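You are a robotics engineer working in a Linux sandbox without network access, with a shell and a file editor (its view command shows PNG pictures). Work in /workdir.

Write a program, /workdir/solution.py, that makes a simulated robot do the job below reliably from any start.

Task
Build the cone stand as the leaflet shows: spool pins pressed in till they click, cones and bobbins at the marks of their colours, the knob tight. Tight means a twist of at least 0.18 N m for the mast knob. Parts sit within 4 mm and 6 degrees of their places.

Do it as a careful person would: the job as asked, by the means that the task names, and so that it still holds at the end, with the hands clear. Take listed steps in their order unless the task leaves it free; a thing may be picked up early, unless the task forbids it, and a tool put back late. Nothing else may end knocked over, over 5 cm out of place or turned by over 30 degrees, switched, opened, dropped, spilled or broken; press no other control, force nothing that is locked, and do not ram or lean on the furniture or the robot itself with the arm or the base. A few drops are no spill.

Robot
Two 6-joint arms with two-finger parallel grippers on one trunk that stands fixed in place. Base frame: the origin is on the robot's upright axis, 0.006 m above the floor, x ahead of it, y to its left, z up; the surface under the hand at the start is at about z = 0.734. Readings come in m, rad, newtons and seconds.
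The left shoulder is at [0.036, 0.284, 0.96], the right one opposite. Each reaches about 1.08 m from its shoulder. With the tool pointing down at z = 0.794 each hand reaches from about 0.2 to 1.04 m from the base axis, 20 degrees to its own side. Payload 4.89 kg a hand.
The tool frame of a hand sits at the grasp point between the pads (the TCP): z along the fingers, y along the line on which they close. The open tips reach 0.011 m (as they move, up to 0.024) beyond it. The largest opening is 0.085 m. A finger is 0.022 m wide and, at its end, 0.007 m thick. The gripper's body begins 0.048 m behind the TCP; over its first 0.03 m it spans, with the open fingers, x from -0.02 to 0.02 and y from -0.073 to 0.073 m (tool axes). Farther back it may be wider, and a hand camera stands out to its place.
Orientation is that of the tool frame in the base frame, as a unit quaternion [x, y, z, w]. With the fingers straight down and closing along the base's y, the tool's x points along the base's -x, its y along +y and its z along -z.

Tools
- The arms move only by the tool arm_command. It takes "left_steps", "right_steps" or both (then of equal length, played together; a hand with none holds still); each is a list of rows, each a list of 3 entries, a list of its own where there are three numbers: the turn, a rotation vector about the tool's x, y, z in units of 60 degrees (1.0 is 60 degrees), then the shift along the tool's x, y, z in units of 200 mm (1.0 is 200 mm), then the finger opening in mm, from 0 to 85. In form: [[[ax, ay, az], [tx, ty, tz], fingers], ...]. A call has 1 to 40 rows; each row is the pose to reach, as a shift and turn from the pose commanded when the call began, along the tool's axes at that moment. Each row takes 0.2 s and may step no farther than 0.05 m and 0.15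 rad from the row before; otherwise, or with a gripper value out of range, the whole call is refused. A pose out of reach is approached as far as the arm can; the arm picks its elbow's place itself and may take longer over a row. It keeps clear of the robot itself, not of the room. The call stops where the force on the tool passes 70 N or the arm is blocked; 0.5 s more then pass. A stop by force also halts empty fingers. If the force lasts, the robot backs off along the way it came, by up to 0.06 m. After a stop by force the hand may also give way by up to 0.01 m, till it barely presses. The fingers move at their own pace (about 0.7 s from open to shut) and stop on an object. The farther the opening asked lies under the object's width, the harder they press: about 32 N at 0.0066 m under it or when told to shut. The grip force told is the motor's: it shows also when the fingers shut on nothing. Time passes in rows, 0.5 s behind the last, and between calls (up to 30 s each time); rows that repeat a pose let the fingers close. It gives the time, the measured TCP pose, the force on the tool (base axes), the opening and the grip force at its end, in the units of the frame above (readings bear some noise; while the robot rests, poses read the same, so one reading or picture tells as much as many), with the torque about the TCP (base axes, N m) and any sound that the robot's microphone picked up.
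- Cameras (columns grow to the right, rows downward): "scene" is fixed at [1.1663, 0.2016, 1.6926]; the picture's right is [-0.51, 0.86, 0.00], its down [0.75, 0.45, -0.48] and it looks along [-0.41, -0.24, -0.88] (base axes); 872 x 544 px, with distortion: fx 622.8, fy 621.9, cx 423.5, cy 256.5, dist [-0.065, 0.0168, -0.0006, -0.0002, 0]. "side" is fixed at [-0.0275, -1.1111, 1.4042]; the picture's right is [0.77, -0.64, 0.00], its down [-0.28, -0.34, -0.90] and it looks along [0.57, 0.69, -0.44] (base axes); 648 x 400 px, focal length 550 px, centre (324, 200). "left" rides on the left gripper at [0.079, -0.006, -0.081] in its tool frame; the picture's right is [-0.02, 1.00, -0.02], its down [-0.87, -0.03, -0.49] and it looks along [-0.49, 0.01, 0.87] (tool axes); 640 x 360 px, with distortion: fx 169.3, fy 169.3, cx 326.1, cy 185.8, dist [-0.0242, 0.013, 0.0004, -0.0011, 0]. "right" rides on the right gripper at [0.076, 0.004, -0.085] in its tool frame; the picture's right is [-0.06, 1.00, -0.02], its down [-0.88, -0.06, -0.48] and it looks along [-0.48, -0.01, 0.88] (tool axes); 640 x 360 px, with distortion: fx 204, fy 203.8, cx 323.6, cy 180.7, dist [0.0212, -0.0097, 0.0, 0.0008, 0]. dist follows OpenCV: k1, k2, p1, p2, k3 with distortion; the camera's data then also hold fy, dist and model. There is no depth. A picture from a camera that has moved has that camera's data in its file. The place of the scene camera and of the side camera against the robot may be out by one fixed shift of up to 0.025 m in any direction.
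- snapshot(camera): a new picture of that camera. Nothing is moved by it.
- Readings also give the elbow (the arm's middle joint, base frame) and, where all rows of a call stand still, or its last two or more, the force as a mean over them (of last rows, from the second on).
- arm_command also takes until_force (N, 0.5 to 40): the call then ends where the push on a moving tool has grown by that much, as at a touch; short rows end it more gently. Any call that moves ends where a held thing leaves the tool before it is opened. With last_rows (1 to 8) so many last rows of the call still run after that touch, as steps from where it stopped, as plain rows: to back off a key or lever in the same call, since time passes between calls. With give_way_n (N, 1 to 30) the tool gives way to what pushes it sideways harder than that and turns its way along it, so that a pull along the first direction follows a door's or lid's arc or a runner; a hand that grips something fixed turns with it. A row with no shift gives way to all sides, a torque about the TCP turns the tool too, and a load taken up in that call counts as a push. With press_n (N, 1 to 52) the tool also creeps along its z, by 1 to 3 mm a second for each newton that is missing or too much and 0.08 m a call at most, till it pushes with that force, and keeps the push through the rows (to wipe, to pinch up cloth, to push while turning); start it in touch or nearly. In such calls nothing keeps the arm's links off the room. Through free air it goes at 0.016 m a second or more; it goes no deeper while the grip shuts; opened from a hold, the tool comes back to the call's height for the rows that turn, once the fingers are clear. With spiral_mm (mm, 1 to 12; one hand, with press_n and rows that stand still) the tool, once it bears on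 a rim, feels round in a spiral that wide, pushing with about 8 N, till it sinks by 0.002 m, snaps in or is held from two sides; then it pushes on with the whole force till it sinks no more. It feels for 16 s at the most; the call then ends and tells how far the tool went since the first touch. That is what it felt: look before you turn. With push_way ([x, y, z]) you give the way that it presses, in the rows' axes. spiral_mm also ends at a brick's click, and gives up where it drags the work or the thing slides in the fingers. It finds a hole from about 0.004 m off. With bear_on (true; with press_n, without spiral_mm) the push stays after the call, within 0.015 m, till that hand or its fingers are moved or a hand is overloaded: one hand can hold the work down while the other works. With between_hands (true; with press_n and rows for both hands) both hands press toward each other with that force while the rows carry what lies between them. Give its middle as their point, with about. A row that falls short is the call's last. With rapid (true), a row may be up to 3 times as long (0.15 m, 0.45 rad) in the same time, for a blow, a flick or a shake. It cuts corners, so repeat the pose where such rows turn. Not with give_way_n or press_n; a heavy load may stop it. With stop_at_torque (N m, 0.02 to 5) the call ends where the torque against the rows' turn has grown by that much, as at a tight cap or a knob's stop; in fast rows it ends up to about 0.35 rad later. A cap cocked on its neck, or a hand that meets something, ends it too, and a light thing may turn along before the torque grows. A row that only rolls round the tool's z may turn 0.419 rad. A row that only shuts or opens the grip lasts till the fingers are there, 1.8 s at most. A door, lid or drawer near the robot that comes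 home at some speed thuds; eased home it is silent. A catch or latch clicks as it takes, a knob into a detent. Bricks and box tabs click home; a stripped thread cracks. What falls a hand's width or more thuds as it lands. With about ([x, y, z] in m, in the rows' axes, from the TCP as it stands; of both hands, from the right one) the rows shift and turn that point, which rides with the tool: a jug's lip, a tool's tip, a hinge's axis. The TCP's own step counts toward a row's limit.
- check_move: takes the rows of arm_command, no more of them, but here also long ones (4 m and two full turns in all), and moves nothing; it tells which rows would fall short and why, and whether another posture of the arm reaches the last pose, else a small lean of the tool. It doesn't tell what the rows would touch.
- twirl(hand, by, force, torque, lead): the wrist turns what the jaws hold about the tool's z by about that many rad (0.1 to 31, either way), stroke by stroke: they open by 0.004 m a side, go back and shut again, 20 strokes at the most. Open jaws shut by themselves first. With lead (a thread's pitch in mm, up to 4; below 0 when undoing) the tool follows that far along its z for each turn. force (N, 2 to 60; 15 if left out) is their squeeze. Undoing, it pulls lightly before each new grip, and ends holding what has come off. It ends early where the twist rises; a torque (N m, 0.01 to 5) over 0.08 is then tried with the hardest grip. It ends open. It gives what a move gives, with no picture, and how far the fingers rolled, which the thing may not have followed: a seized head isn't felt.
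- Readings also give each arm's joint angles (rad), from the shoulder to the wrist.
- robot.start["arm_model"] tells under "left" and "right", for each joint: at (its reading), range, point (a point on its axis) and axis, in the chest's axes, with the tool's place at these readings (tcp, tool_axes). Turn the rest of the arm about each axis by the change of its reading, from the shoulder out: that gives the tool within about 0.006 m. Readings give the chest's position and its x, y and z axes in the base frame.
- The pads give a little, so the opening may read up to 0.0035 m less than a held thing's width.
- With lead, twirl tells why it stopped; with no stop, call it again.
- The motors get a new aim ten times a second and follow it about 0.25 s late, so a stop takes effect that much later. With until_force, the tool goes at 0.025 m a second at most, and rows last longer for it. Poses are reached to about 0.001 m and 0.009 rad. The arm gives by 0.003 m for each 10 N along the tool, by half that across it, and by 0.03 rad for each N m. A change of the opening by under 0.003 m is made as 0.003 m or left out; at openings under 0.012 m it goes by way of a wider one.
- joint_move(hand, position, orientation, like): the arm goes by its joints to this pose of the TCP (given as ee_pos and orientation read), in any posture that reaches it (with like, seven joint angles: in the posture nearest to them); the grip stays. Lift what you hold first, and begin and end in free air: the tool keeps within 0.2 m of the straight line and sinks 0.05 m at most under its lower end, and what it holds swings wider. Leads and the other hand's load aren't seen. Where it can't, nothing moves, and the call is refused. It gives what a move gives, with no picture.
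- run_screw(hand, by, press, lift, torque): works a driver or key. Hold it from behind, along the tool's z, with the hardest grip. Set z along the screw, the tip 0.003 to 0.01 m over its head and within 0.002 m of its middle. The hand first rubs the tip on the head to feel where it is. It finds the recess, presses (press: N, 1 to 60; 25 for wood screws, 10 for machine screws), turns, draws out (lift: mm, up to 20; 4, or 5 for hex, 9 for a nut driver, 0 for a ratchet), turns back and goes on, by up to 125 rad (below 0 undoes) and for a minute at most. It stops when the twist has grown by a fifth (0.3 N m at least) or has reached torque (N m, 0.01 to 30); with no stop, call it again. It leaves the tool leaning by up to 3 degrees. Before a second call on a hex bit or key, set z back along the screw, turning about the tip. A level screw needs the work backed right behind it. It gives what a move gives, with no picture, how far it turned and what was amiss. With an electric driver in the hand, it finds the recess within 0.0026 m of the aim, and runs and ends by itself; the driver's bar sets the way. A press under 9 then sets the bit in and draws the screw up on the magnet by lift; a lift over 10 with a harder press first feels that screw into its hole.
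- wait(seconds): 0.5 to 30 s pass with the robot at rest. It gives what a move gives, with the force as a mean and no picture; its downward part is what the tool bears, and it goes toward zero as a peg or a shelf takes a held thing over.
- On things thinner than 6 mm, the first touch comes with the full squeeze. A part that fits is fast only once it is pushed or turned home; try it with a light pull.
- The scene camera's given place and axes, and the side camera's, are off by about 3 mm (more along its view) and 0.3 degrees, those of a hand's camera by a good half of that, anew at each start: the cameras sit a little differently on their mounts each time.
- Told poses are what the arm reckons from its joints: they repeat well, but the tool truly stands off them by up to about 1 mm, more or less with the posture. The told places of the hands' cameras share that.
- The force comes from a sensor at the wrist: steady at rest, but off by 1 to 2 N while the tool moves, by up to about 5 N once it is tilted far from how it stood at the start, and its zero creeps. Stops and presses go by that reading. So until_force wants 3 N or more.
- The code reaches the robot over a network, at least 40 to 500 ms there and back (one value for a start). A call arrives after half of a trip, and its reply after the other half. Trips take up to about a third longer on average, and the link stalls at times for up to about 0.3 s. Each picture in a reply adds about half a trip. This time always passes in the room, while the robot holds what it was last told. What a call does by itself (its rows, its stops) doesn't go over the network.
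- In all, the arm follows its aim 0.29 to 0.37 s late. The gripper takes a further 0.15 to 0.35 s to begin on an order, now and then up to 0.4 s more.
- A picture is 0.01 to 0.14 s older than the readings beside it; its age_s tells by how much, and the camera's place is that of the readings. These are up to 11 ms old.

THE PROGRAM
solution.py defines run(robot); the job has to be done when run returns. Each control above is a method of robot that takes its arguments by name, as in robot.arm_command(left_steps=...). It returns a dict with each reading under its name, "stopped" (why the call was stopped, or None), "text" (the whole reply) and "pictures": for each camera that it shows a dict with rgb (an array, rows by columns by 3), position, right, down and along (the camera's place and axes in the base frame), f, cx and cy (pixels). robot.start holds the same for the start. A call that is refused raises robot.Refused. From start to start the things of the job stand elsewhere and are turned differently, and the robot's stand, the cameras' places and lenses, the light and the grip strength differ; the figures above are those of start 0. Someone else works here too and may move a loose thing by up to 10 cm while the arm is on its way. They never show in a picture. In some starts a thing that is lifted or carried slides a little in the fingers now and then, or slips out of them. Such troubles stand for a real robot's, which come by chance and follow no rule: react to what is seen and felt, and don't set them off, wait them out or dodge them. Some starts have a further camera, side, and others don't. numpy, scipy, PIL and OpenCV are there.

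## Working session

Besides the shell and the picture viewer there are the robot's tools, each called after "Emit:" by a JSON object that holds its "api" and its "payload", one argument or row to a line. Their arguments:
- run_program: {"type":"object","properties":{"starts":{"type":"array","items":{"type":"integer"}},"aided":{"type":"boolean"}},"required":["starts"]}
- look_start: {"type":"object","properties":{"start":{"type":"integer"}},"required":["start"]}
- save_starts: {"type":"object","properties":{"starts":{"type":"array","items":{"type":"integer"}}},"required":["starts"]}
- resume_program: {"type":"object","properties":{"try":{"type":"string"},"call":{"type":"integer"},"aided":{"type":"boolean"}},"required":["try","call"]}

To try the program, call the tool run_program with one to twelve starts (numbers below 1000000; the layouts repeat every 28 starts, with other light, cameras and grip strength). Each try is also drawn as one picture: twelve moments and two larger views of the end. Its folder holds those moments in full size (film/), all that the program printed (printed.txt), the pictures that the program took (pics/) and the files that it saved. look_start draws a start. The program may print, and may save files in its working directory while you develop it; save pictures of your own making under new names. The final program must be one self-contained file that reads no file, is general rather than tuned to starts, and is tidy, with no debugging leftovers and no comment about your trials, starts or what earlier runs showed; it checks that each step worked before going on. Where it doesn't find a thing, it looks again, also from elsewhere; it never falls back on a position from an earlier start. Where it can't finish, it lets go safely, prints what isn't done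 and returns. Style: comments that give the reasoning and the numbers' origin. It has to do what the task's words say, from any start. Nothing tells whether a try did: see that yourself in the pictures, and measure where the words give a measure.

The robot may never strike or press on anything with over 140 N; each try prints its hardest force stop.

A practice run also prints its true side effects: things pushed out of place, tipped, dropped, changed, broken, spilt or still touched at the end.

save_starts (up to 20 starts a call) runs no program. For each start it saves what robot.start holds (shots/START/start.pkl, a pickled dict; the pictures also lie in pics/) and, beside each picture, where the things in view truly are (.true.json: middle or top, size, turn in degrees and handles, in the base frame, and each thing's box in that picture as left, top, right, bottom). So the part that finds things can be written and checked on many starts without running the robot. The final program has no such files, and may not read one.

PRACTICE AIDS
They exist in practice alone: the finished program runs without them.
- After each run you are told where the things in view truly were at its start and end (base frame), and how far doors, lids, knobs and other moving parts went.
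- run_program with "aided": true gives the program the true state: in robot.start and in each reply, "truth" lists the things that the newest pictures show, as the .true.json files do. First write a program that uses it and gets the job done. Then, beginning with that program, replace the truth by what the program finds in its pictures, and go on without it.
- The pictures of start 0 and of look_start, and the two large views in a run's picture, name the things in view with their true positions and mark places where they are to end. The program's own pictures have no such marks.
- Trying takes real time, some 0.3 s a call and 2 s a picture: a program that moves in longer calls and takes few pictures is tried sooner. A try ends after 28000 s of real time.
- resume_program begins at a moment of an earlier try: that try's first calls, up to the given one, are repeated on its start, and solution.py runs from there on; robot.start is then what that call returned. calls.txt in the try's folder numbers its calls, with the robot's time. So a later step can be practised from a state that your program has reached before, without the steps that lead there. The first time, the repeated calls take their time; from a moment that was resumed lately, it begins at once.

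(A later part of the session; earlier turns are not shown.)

View /workdir/v/scenes0.png

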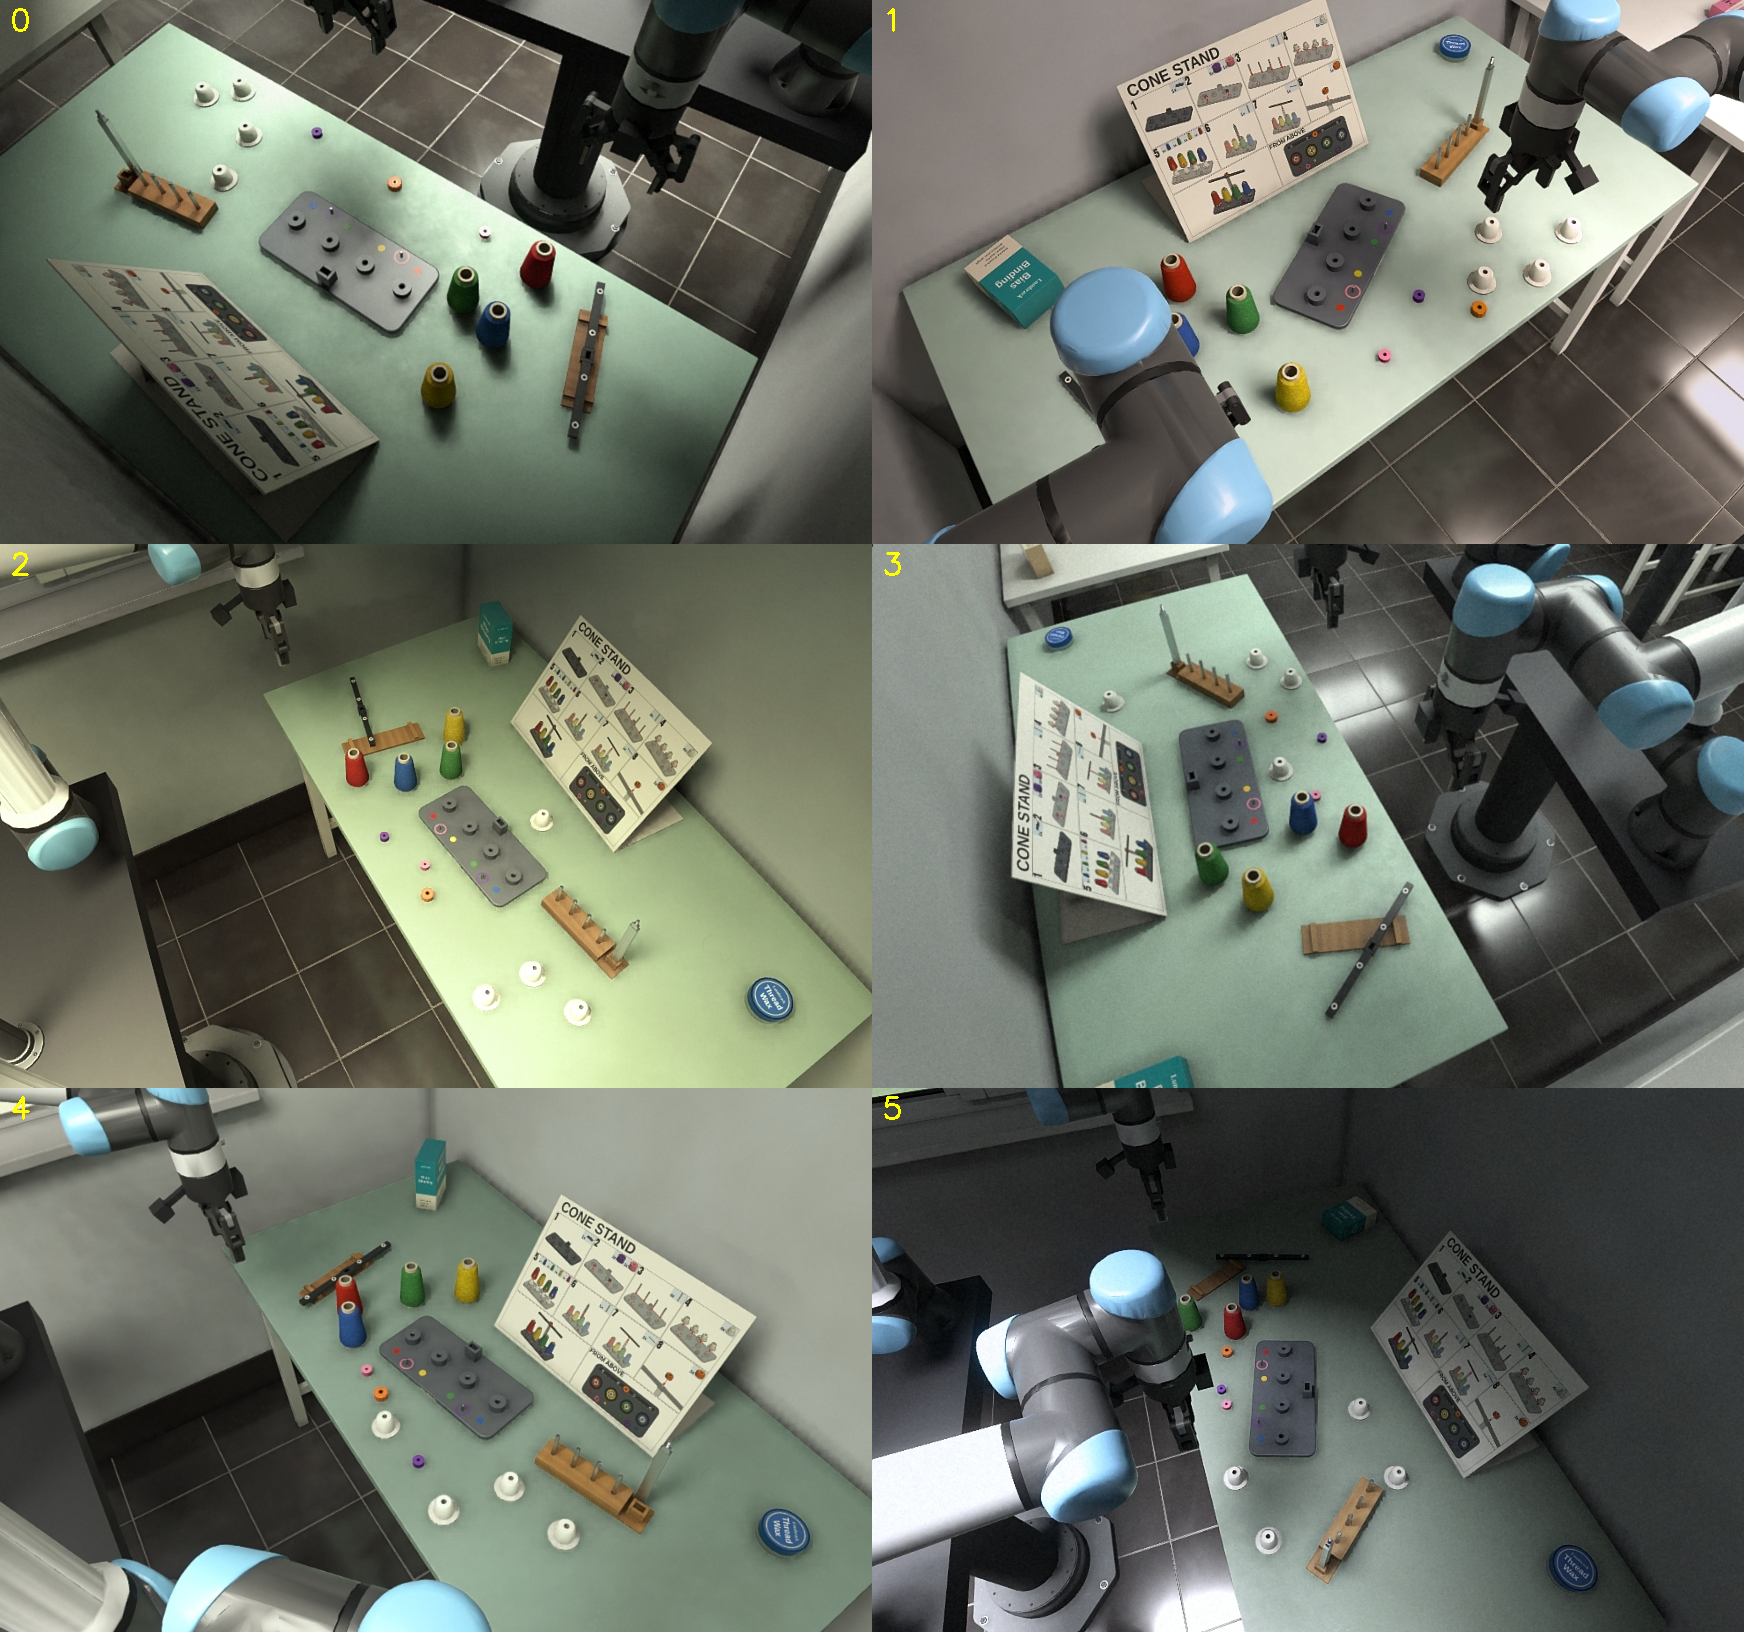

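View /workdir/v/scenes1.png

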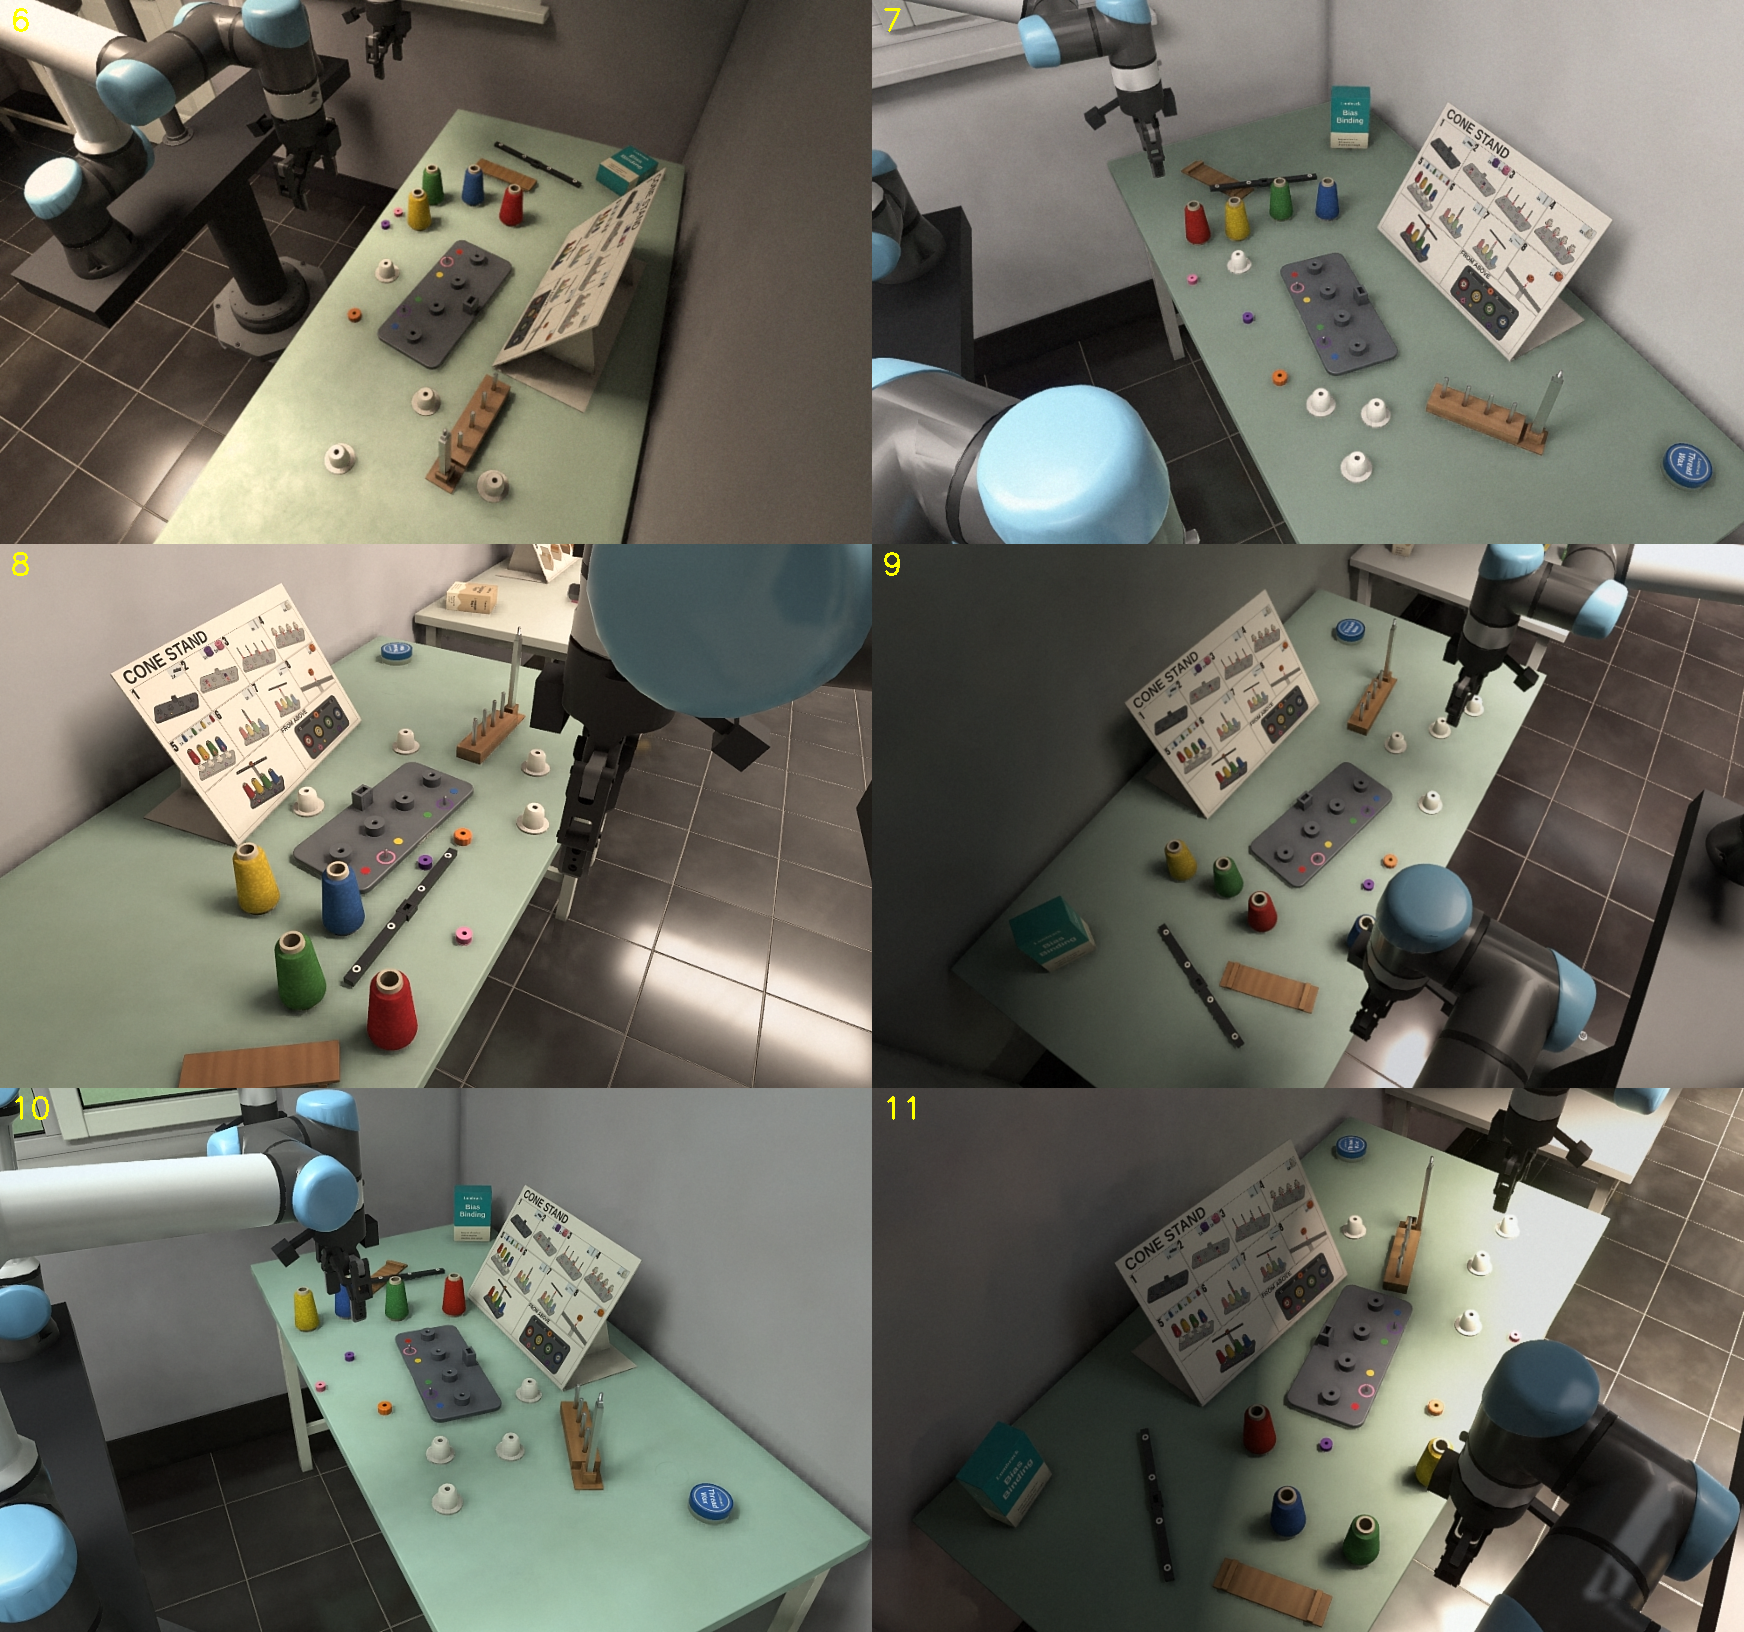

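View /workdir/v/scenes2.png

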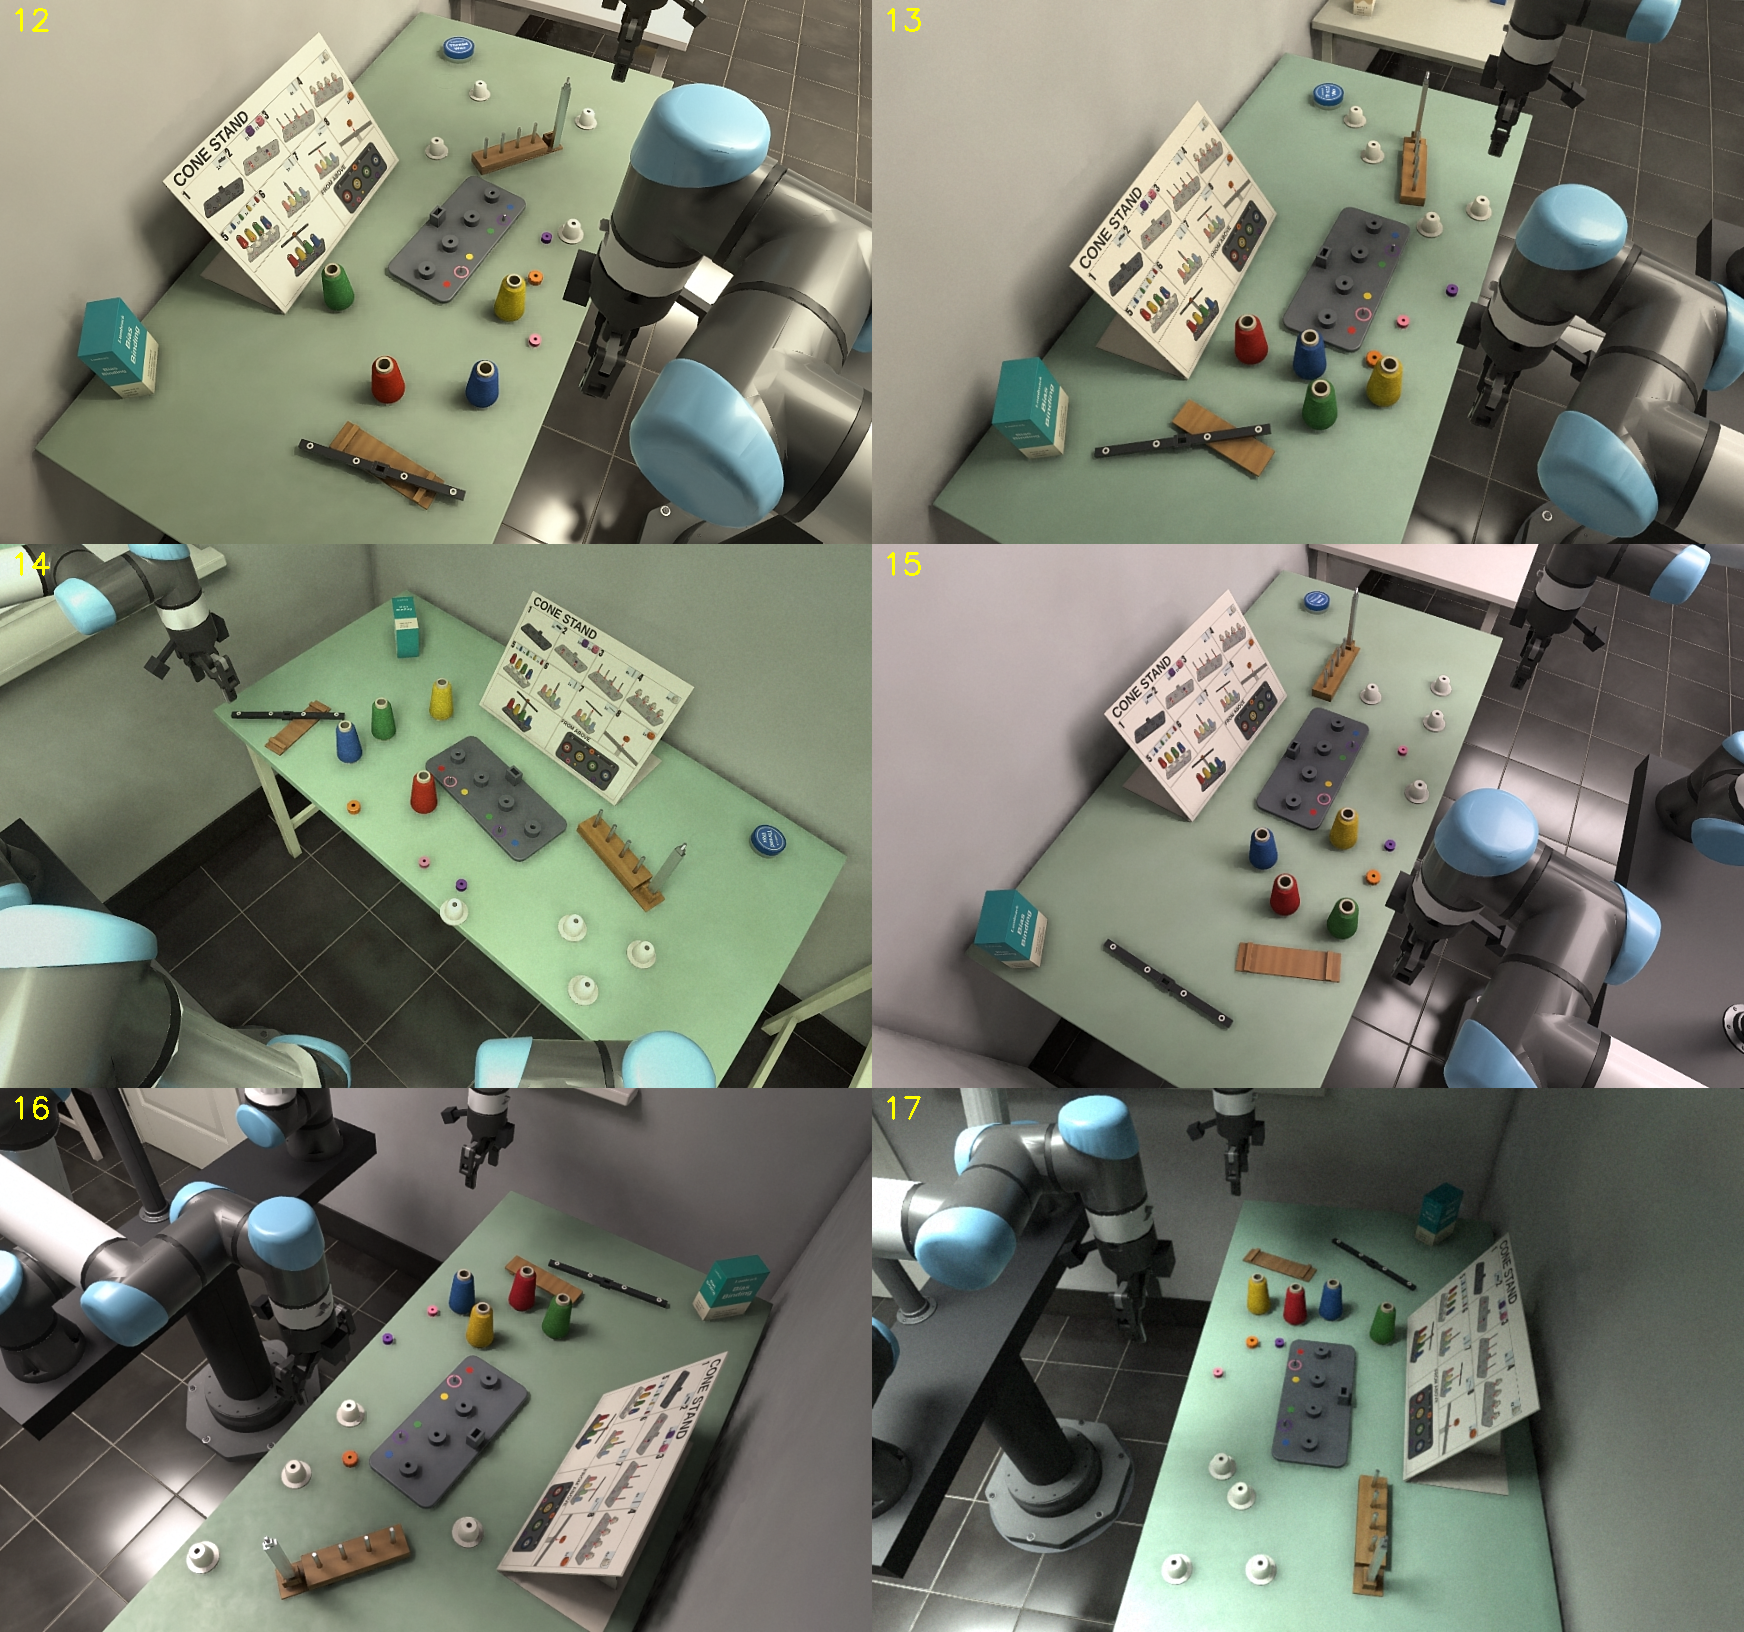

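View /workdir/v/scenes3.png

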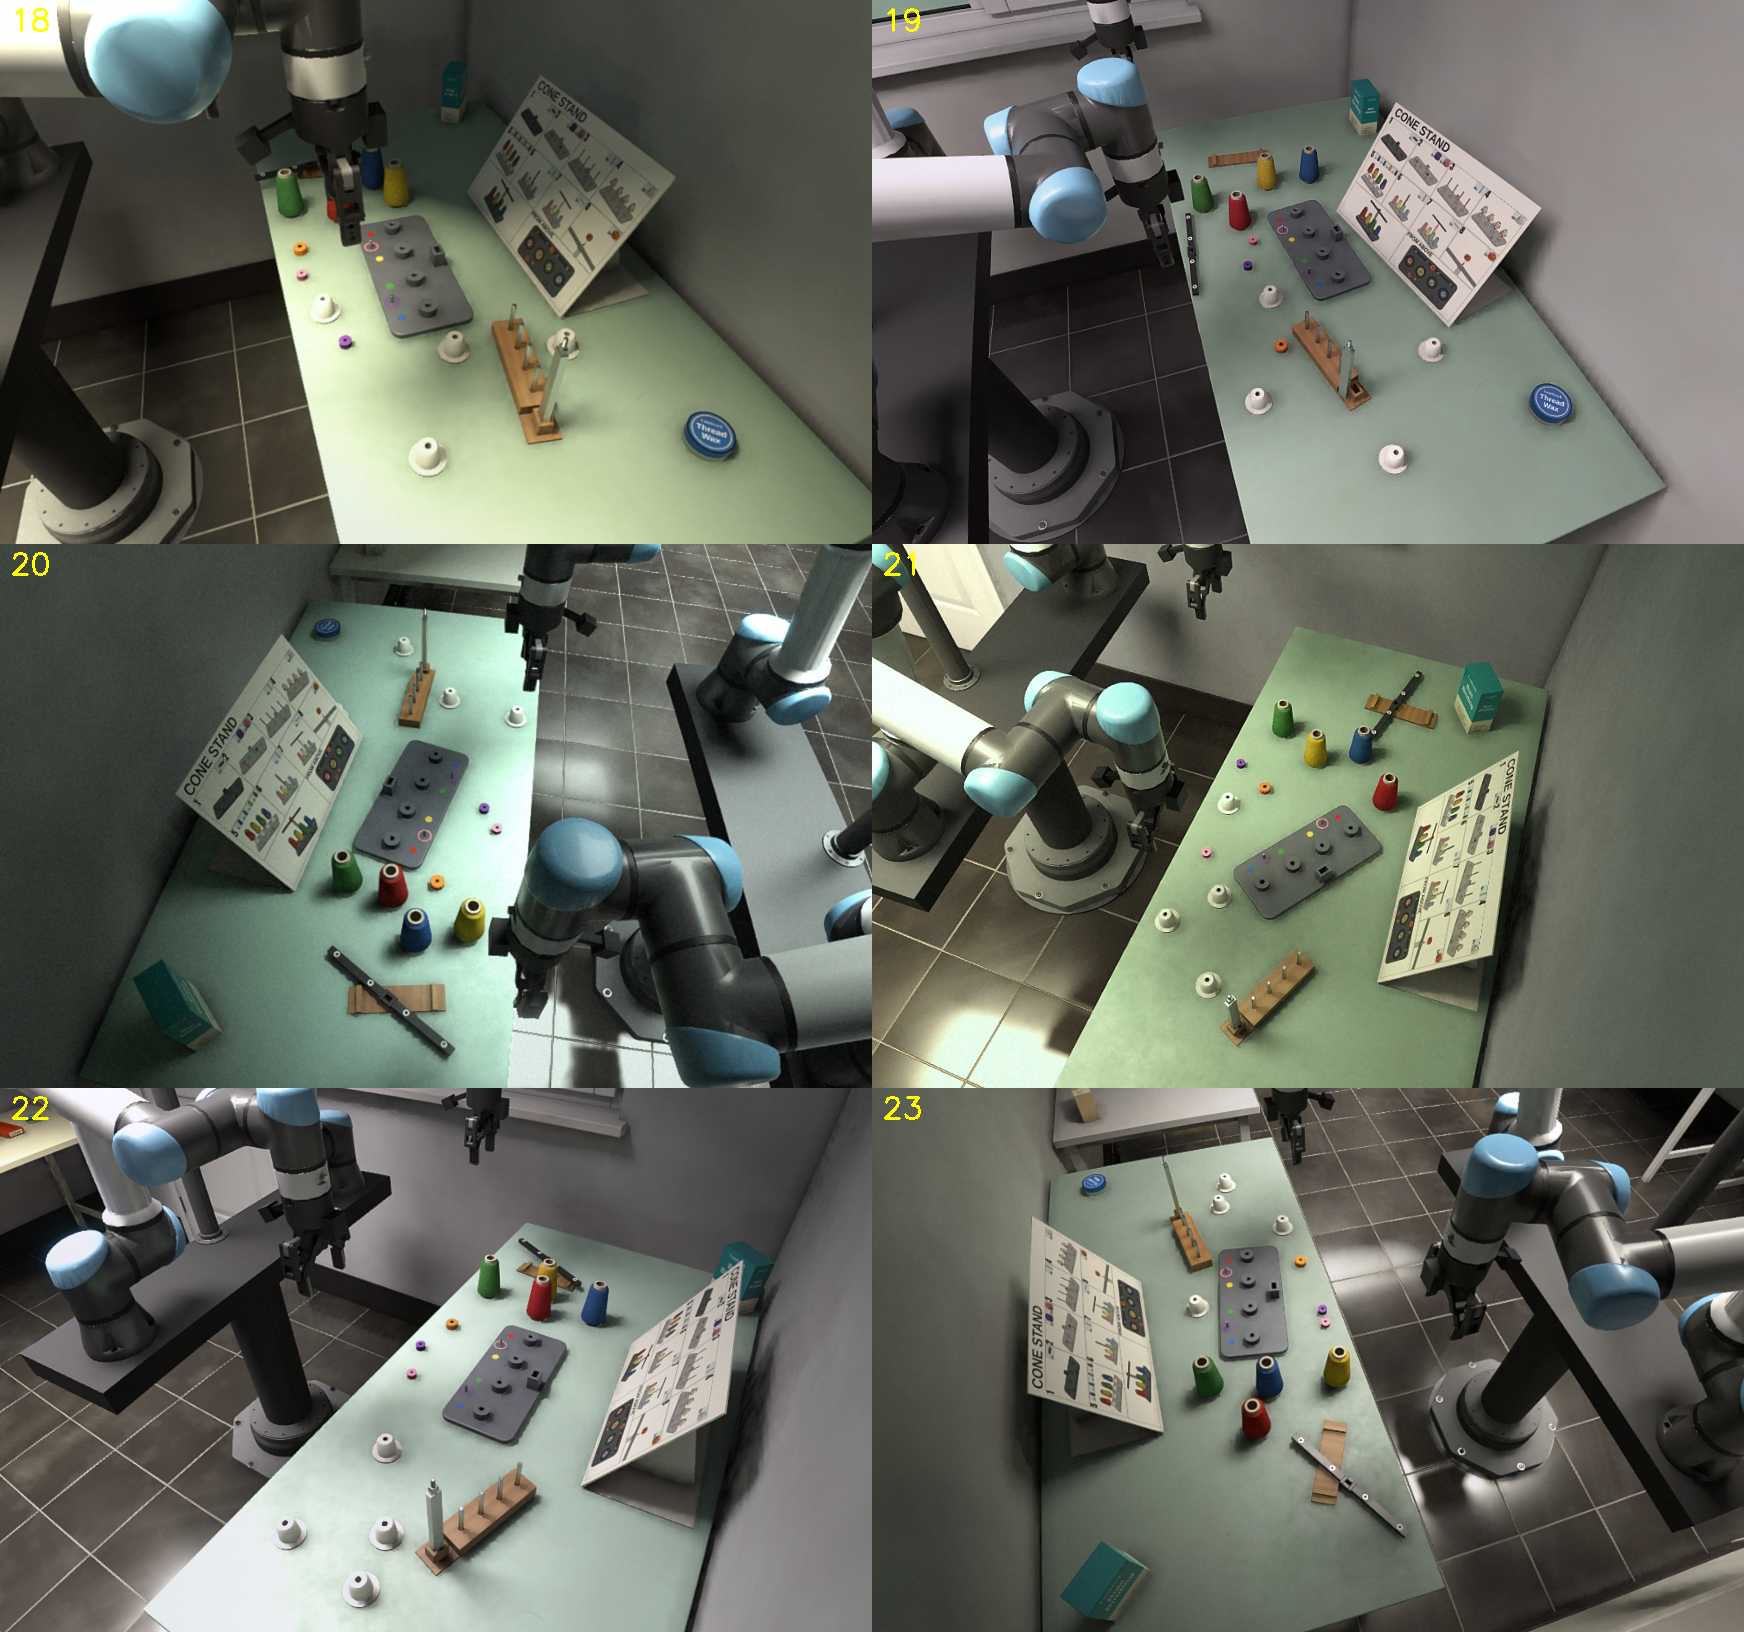

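```bash
cd /workdir; cat > dev/m2.py <<'E'
import pickle,cv2,numpy as np,json,glob
def truth(s):
    T=[]
    for f in glob.glob(f'shots/{s}/pics/*.true.json'):
        for t in json.load(open(f))['things']:
            if not any(u['name']==t['name'] and np.linalg.norm(np.array(u['centre'])-t['centre'])<.003 for u in T): T.append(t)
    return T
if __name__=='__main__':
  from collections import defaultdict
  D=defaultdict(list)
  for s in range(28):
    for t in truth(s): D[t['name']].append((s,t))
  for n in D:
    C=np.array([t['centre'] for s,t in D[n]]);S=np.array([t['size'] for s,t in D[n]])
    print(n,len(C),C.min(0),C.max(0),S.min(0),S.max(0), set(t['tilt'] for s,t in D[n]), set(k for s,t in D[n] for k in t))
  for n in ['cone stand foot','thread guide bar','guide mast']:
    print(n)
    for s,t in D[n]: print(s,t['centre'],t['size'],t['yaw'],t['tilt'],t['foot_top_z'])
E
python3 dev/m2.py
```

```text
cone stand foot 28 [ 0.803 -0.247  0.752] [0.903 0.042 0.772] [0.288 0.135 0.041] [0.333 0.156 0.047] {0} {'size', 'tilt', 'box', 'yaw', 'foot_top_z', 'name', 'centre'}
cone holder 112 [ 0.581 -0.683  0.748] [1.077 0.222 0.768] [0.048 0.046 0.033] [0.056 0.053 0.038] {0} {'size', 'tilt', 'box', 'yaw', 'foot_top_z', 'name', 'centre'}
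thread cone 112 [ 0.598 -0.124  0.778] [1.018 0.342 0.802] [0.052 0.05  0.093] [0.06  0.057 0.107] {0} {'size', 'tilt', 'box', 'yaw', 'foot_top_z', 'name', 'centre'}
wound bobbin 56 [ 0.572 -0.397  0.737] [0.809 0.286 0.756] [0.02  0.019 0.011] [0.023 0.021 0.013] {0} {'size', 'tilt', 'box', 'yaw', 'foot_top_z', 'name', 'centre'}
guide mast 28 [ 0.721 -0.598  0.824] [ 1.005 -0.303  0.854] [0.017 0.009 0.176] [0.019 0.011 0.204] {0} {'size', 'tilt', 'box', 'yaw', 'foot_top_z', 'name', 'centre'}
thread guide bar 28 [ 0.625 -0.021  0.74 ] [0.98  0.534 0.766] [0.251 0.018 0.011] [0.29  0.021 0.013] {0, 2, 3, 4, 5, 6, 7, 8} {'size', 'tilt', 'box', 'yaw', 'foot_top_z', 'name', 'centre'}
spool pin 84 [ 0.769 -0.521  0.771] [ 0.976 -0.15   0.794] [0.007 0.007 0.07 ] [0.009 0.009 0.081] {0} {'size', 'tilt', 'box', 'yaw', 'foot_top_z', 'name', 'centre'}
cone stand foot
0 [0.803, -0.164, 0.756] [0.303, 0.142, 0.043] -95.0 0 [0.734, 0.777]
1 [0.874, -0.081, 0.758] [0.299, 0.14, 0.042] -55.0 0 [0.737, 0.779]
2 [0.829, 0.042, 0.756] [0.288, 0.135, 0.041] -82.0 0 [0.735, 0.776]
3 [0.867, 0.028, 0.771] [0.315, 0.147, 0.045] -91.0 0 [0.748, 0.793]
4 [0.81, -0.093, 0.761] [0.311, 0.145, 0.044] -81.0 0 [0.739, 0.783]
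5 [0.831, -0.01, 0.764] [0.299, 0.14, 0.042] -108.0 0 [0.743, 0.785]
6 [0.82, -0.218, 0.764] [0.321, 0.15, 0.046] -102.0 0 [0.741, 0.786]
7 [0.811, 0.034, 0.752] [0.289, 0.135, 0.041] -91.0 0 [0.731, 0.772]
8 [0.876, -0.181, 0.756] [0.311, 0.146, 0.044] -100.0 0 [0.734, 0.778]
9 [0.84, -0.053, 0.766] [0.313, 0.146, 0.044] -100.0 0 [0.744, 0.789]
10 [0.817, -0.071, 0.763] [0.309, 0.145, 0.044] -103.0 0 [0.741, 0.785]
11 [0.848, -0.207, 0.76] [0.313, 0.146, 0.044] -83.0 0 [0.738, 0.783]
12 [0.825, -0.247, 0.769] [0.293, 0.137, 0.042] -103.0 0 [0.749, 0.79]
13 [0.815, -0.145, 0.755] [0.333, 0.156, 0.047] -89.0 0 [0.731, 0.779]
14 [0.869, -0.184, 0.758] [0.328, 0.154, 0.047] -104.0 0 [0.735, 0.781]
15 [0.843, -0.184, 0.764] [0.323, 0.151, 0.046] -88.0 0 [0.741, 0.787]
16 [0.816, -0.085, 0.772] [0.325, 0.152, 0.046] -96.0 0 [0.749, 0.795]
17 [0.825, -0.105, 0.762] [0.302, 0.141, 0.043] -92.0 0 [0.74, 0.783]
18 [0.835, -0.125, 0.763] [0.323, 0.151, 0.046] -91.0 0 [0.74, 0.786]
19 [0.903, -0.084, 0.756] [0.305, 0.142, 0.043] -88.0 0 [0.735, 0.778]
20 [0.806, -0.087, 0.768] [0.319, 0.149, 0.045] -108.0 0 [0.746, 0.791]
21 [0.871, -0.2, 0.753] [0.304, 0.142, 0.043] -128.0 0 [0.731, 0.774]
22 [0.846, -0.135, 0.766] [0.323, 0.151, 0.046] -93.0 0 [0.743, 0.789]
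23 [0.813, -0.221, 0.76] [0.33, 0.154, 0.047] 80.0 0 [0.736, 0.783]
24 [0.847, -0.074, 0.761] [0.302, 0.141, 0.043] -75.0 0 [0.74, 0.783]
25 [0.826, -0.018, 0.769] [0.314, 0.147, 0.045] 163.0 0 [0.746, 0.791]
26 [0.832, 0.035, 0.758] [0.317, 0.148, 0.045] -80.0 0 [0.735, 0.78]
27 [0.853, -0.003, 0.768] [0.331, 0.155, 0.047] -77.0 0 [0.744, 0.791]
thread guide bar
0 [0.763, 0.262, 0.753] [0.264, 0.019, 0.012] 14.0 0 [0.747, 0.759]
1 [0.765, 0.392, 0.743] [0.261, 0.019, 0.012] -164.0 0 [0.737, 0.748]
2 [0.762, 0.513, 0.743] [0.251, 0.018, 0.011] -101.0 2 [0.734, 0.752]
3 [0.68, 0.452, 0.762] [0.274, 0.02, 0.012] 40.0 6 [0.746, 0.777]
4 [0.78, 0.278, 0.757] [0.271, 0.02, 0.012] -166.0 0 [0.751, 0.763]
5 [0.905, 0.436, 0.75] [0.26, 0.019, 0.012] -16.0 2 [0.74, 0.76]
6 [0.88, 0.298, 0.747] [0.279, 0.02, 0.012] 161.0 0 [0.741, 0.753]
7 [0.81, 0.454, 0.745] [0.252, 0.018, 0.011] 175.0 7 [0.729, 0.761]
8 [0.767, -0.021, 0.74] [0.271, 0.02, 0.012] 85.0 0 [0.734, 0.746]
9 [0.846, 0.362, 0.75] [0.273, 0.02, 0.012] -20.0 0 [0.744, 0.756]
10 [0.907, 0.324, 0.754] [0.269, 0.02, 0.012] 172.0 5 [0.739, 0.769]
11 [0.98, 0.221, 0.744] [0.272, 0.02, 0.012] 136.0 0 [0.738, 0.75]
12 [0.776, 0.215, 0.766] [0.255, 0.019, 0.011] 4.0 0 [0.76, 0.772]
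13 [0.934, 0.291, 0.747] [0.29, 0.021, 0.013] -149.0 7 [0.729, 0.765]
14 [0.753, 0.351, 0.744] [0.286, 0.021, 0.013] -55.0 2 [0.732, 0.755]
15 [0.862, 0.381, 0.747] [0.282, 0.021, 0.013] -2.0 0 [0.741, 0.754]
16 [0.913, 0.432, 0.756] [0.283, 0.021, 0.013] -173.0 0 [0.749, 0.762]
17 [0.935, 0.332, 0.746] [0.263, 0.019, 0.012] -39.0 0 [0.74, 0.752]
18 [0.71, 0.302, 0.76] [0.281, 0.021, 0.012] 18.0 7 [0.738, 0.781]
19 [0.625, 0.012, 0.741] [0.265, 0.019, 0.012] -100.0 0 [0.735, 0.747]
20 [0.815, 0.339, 0.757] [0.278, 0.02, 0.012] 145.0 0 [0.751, 0.763]
21 [0.957, 0.288, 0.743] [0.265, 0.019, 0.012] 74.0 0 [0.738, 0.749]
22 [0.782, 0.333, 0.755] [0.281, 0.021, 0.013] -39.0 4 [0.741, 0.769]
23 [0.736, 0.274, 0.746] [0.287, 0.021, 0.013] 121.0 8 [0.734, 0.759]
24 [0.901, 0.339, 0.758] [0.263, 0.019, 0.012] -17.0 6 [0.738, 0.777]
25 [0.737, 0.425, 0.752] [0.274, 0.02, 0.012] -158.0 0 [0.746, 0.758]
26 [0.823, 0.534, 0.741] [0.276, 0.02, 0.012] 26.0 0 [0.735, 0.747]
27 [0.743, 0.42, 0.757] [0.288, 0.021, 0.013] 152.0 3 [0.743, 0.77]
guide mast
0 [0.855, -0.598, 0.832] [0.018, 0.01, 0.185] 98.0 0 [0.739, 0.924]
1 [1.005, -0.484, 0.833] [0.017, 0.01, 0.183] 113.0 0 [0.742, 0.924]
2 [0.917, -0.303, 0.828] [0.017, 0.009, 0.176] 100.0 0 [0.74, 0.916]
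3 [0.908, -0.336, 0.85] [0.018, 0.01, 0.192] 129.0 0 [0.753, 0.946]
4 [0.9, -0.5, 0.839] [0.018, 0.01, 0.19] 104.0 0 [0.744, 0.934]
5 [0.794, -0.376, 0.839] [0.017, 0.01, 0.183] 38.0 0 [0.747, 0.93]
6 [0.947, -0.562, 0.844] [0.019, 0.01, 0.196] 80.0 0 [0.746, 0.942]
7 [0.996, -0.341, 0.824] [0.017, 0.009, 0.177] 132.0 0 [0.736, 0.913]
8 [0.805, -0.591, 0.834] [0.018, 0.01, 0.19] 83.0 0 [0.739, 0.929]
9 [0.93, -0.5, 0.845] [0.018, 0.01, 0.191] 97.0 0 [0.749, 0.941]
10 [0.866, -0.465, 0.841] [0.018, 0.01, 0.189] 58.0 0 [0.746, 0.935]
11 [0.881, -0.582, 0.839] [0.018, 0.01, 0.191] 97.0 0 [0.743, 0.934]
12 [0.721, -0.553, 0.843] [0.017, 0.009, 0.179] 48.0 0 [0.753, 0.933]
13 [0.818, -0.575, 0.839] [0.019, 0.011, 0.204] 106.0 0 [0.737, 0.94]
14 [0.857, -0.569, 0.84] [0.019, 0.011, 0.201] 69.0 0 [0.74, 0.941]
15 [0.936, -0.575, 0.845] [0.019, 0.01, 0.198] 94.0 0 [0.746, 0.944]
16 [0.753, -0.473, 0.854] [0.019, 0.01, 0.198] 53.0 0 [0.755, 0.953]
17 [0.937, -0.459, 0.838] [0.018, 0.01, 0.185] 89.0 0 [0.745, 0.93]
18 [0.918, -0.508, 0.844] [0.019, 0.01, 0.197] 81.0 0 [0.746, 0.943]
19 [0.8, -0.458, 0.833] [0.018, 0.01, 0.186] 115.0 0 [0.74, 0.926]
20 [0.813, -0.498, 0.848] [0.019, 0.01, 0.195] 83.0 0 [0.751, 0.946]
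21 [0.845, -0.576, 0.829] [0.018, 0.01, 0.186] 63.0 0 [0.736, 0.922]
22 [0.885, -0.544, 0.847] [0.019, 0.01, 0.197] 66.0 0 [0.748, 0.945]
23 [0.94, -0.549, 0.842] [0.019, 0.011, 0.201] 99.0 0 [0.742, 0.943]
24 [0.966, -0.493, 0.837] [0.018, 0.01, 0.184] 93.0 0 [0.745, 0.929]
25 [0.825, -0.501, 0.847] [0.018, 0.01, 0.192] 96.0 0 [0.751, 0.944]
26 [0.916, -0.399, 0.837] [0.018, 0.01, 0.194] 91.0 0 [0.74, 0.934]
27 [0.875, -0.387, 0.851] [0.019, 0.011, 0.202] 86.0 0 [0.749, 0.952]
```

```bash
cd /workdir; python3 -c "
import pickle,cv2,numpy as np
im=pickle.load(open('shots/1/start.pkl','rb'))['pictures']['scene']['rgb'][:,:,::-1]
H=cv2.getPerspectiveTransform(np.float32([[244,86],[453,-5],[497,145],[315,242]]),np.float32([[0,0],[1000,0],[1000,800],[0,800]]))
a=cv2.warpPerspective(im,H,(1000,800),flags=cv2.INTER_CUBIC)
b=cv2.imread('v/scenes4.png')[:1088]
b=cv2.resize(b,(1282,800),interpolation=cv2.INTER_AREA)
cv2.imwrite('v/a.png',np.hstack([a[:,:],b]))
"
cat > solution.py <<'E'
import numpy as np, pickle
from scipy.spatial.transform import Rotation as Rot, Slerp

def down(yaw, pitch=0.0):
    return Rot.from_euler('z', yaw) * Rot.from_quat([0, 1, 0, 0]) * Rot.from_euler('y', pitch)

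class Arm:
    def __init__(s, robot, side):
        s.r = robot; s.side = side
        s.p = np.array(robot.start[side + '_ee_pos']); s.R = Rot.from_quat(robot.start[side + '_orientation']); s.g = 85
    def go(s, p=None, R=None, g=None, step=0.04, **kw):
        p = s.p if p is None else np.array(p, float); R = s.R if R is None else R; g = s.g if g is None else g
        d = s.R.inv().apply(p - s.p); rv = (s.R.inv() * R).as_rotvec()
        n = int(max(1, np.ceil(np.linalg.norm(d) / step), np.ceil(np.linalg.norm(rv) / 0.14)))
        rows = [[list(rv * (i + 1) / n / (np.pi / 3)), list(d * (i + 1) / n / 0.2), g] for i in range(n)]
        o = s.r.arm_command(**{s.side + '_steps': rows}, **kw)
        s.p, s.R, s.g = p, R, g
        print(s.side, 'cmd', p.round(4), 'err', ((np.array(o[s.side + '_ee_pos']) - p) * 1000).round(1), (Rot.from_quat(o[s.side + '_orientation']) * R.inv()).as_rotvec().round(4), o['stopped'], o['time_s'], list(o['pictures']))
        return o

def run(robot):
    L = Arm(robot, 'left'); Rr = Arm(robot, 'right')
    print(robot.start.get('truth'))
    pics = []
    def snap(c):
        o = robot.snapshot(camera=c); pics.append(o); return o
    o = Rr.go([0.75, -0.15, 1.0], down(0))
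    print(o['text']); print(o.keys())
    o = snap('right'); print(o['text']); print(o.keys())
    # leaflet
    for y in (-0.05, -0.15, -0.25):
        Rr.go([0.96, y, 0.92], down(0, -0.45)); snap('right')
    Rr.go([0.8, -0.16, 0.92], down(0)); snap('right')
    Rr.go([0.8, -0.16, 0.83], down(0)); snap('right')
    Rr.go([0.8, -0.16, 0.83], down(0.0, 0.5)); snap('right')
    Rr.go([0.76, -0.16, 0.80], down(0.0, -0.5)); snap('right')
    Rr.go([0.65, -0.16, 0.80], down(0.0)); snap('right')
    Rr.go([0.603, -0.369, 0.78], down(0.0)); snap('right')
    Rr.go([0.603, -0.369, 0.83], down(0.0))
    Rr.go([0.674, -0.481, 0.81], down(0.0)); snap('right')
    Rr.go([0.674, -0.481, 0.86], down(0.0))
    Rr.go([0.80, -0.45, 0.86], down(0.0)); snap('right')
    Rr.go([0.80, -0.45, 0.97], down(0.0))
    Rr.go([0.855, -0.598, 0.96], down(0.0)); snap('right')
    L.go([0.763, 0.262, 0.88], down(0.0)); snap('left')
    L.go([0.763, 0.262, 0.79], down(0.24)); snap('left')
    L.go([0.763, 0.262, 0.88], down(0.0))
    L.go([0.668, 0.127, 0.87], down(0.0)); snap('left')
    snap('scene')
    pickle.dump(pics, open('pics.pkl', 'wb'))
E
```

```text
(no output)
```

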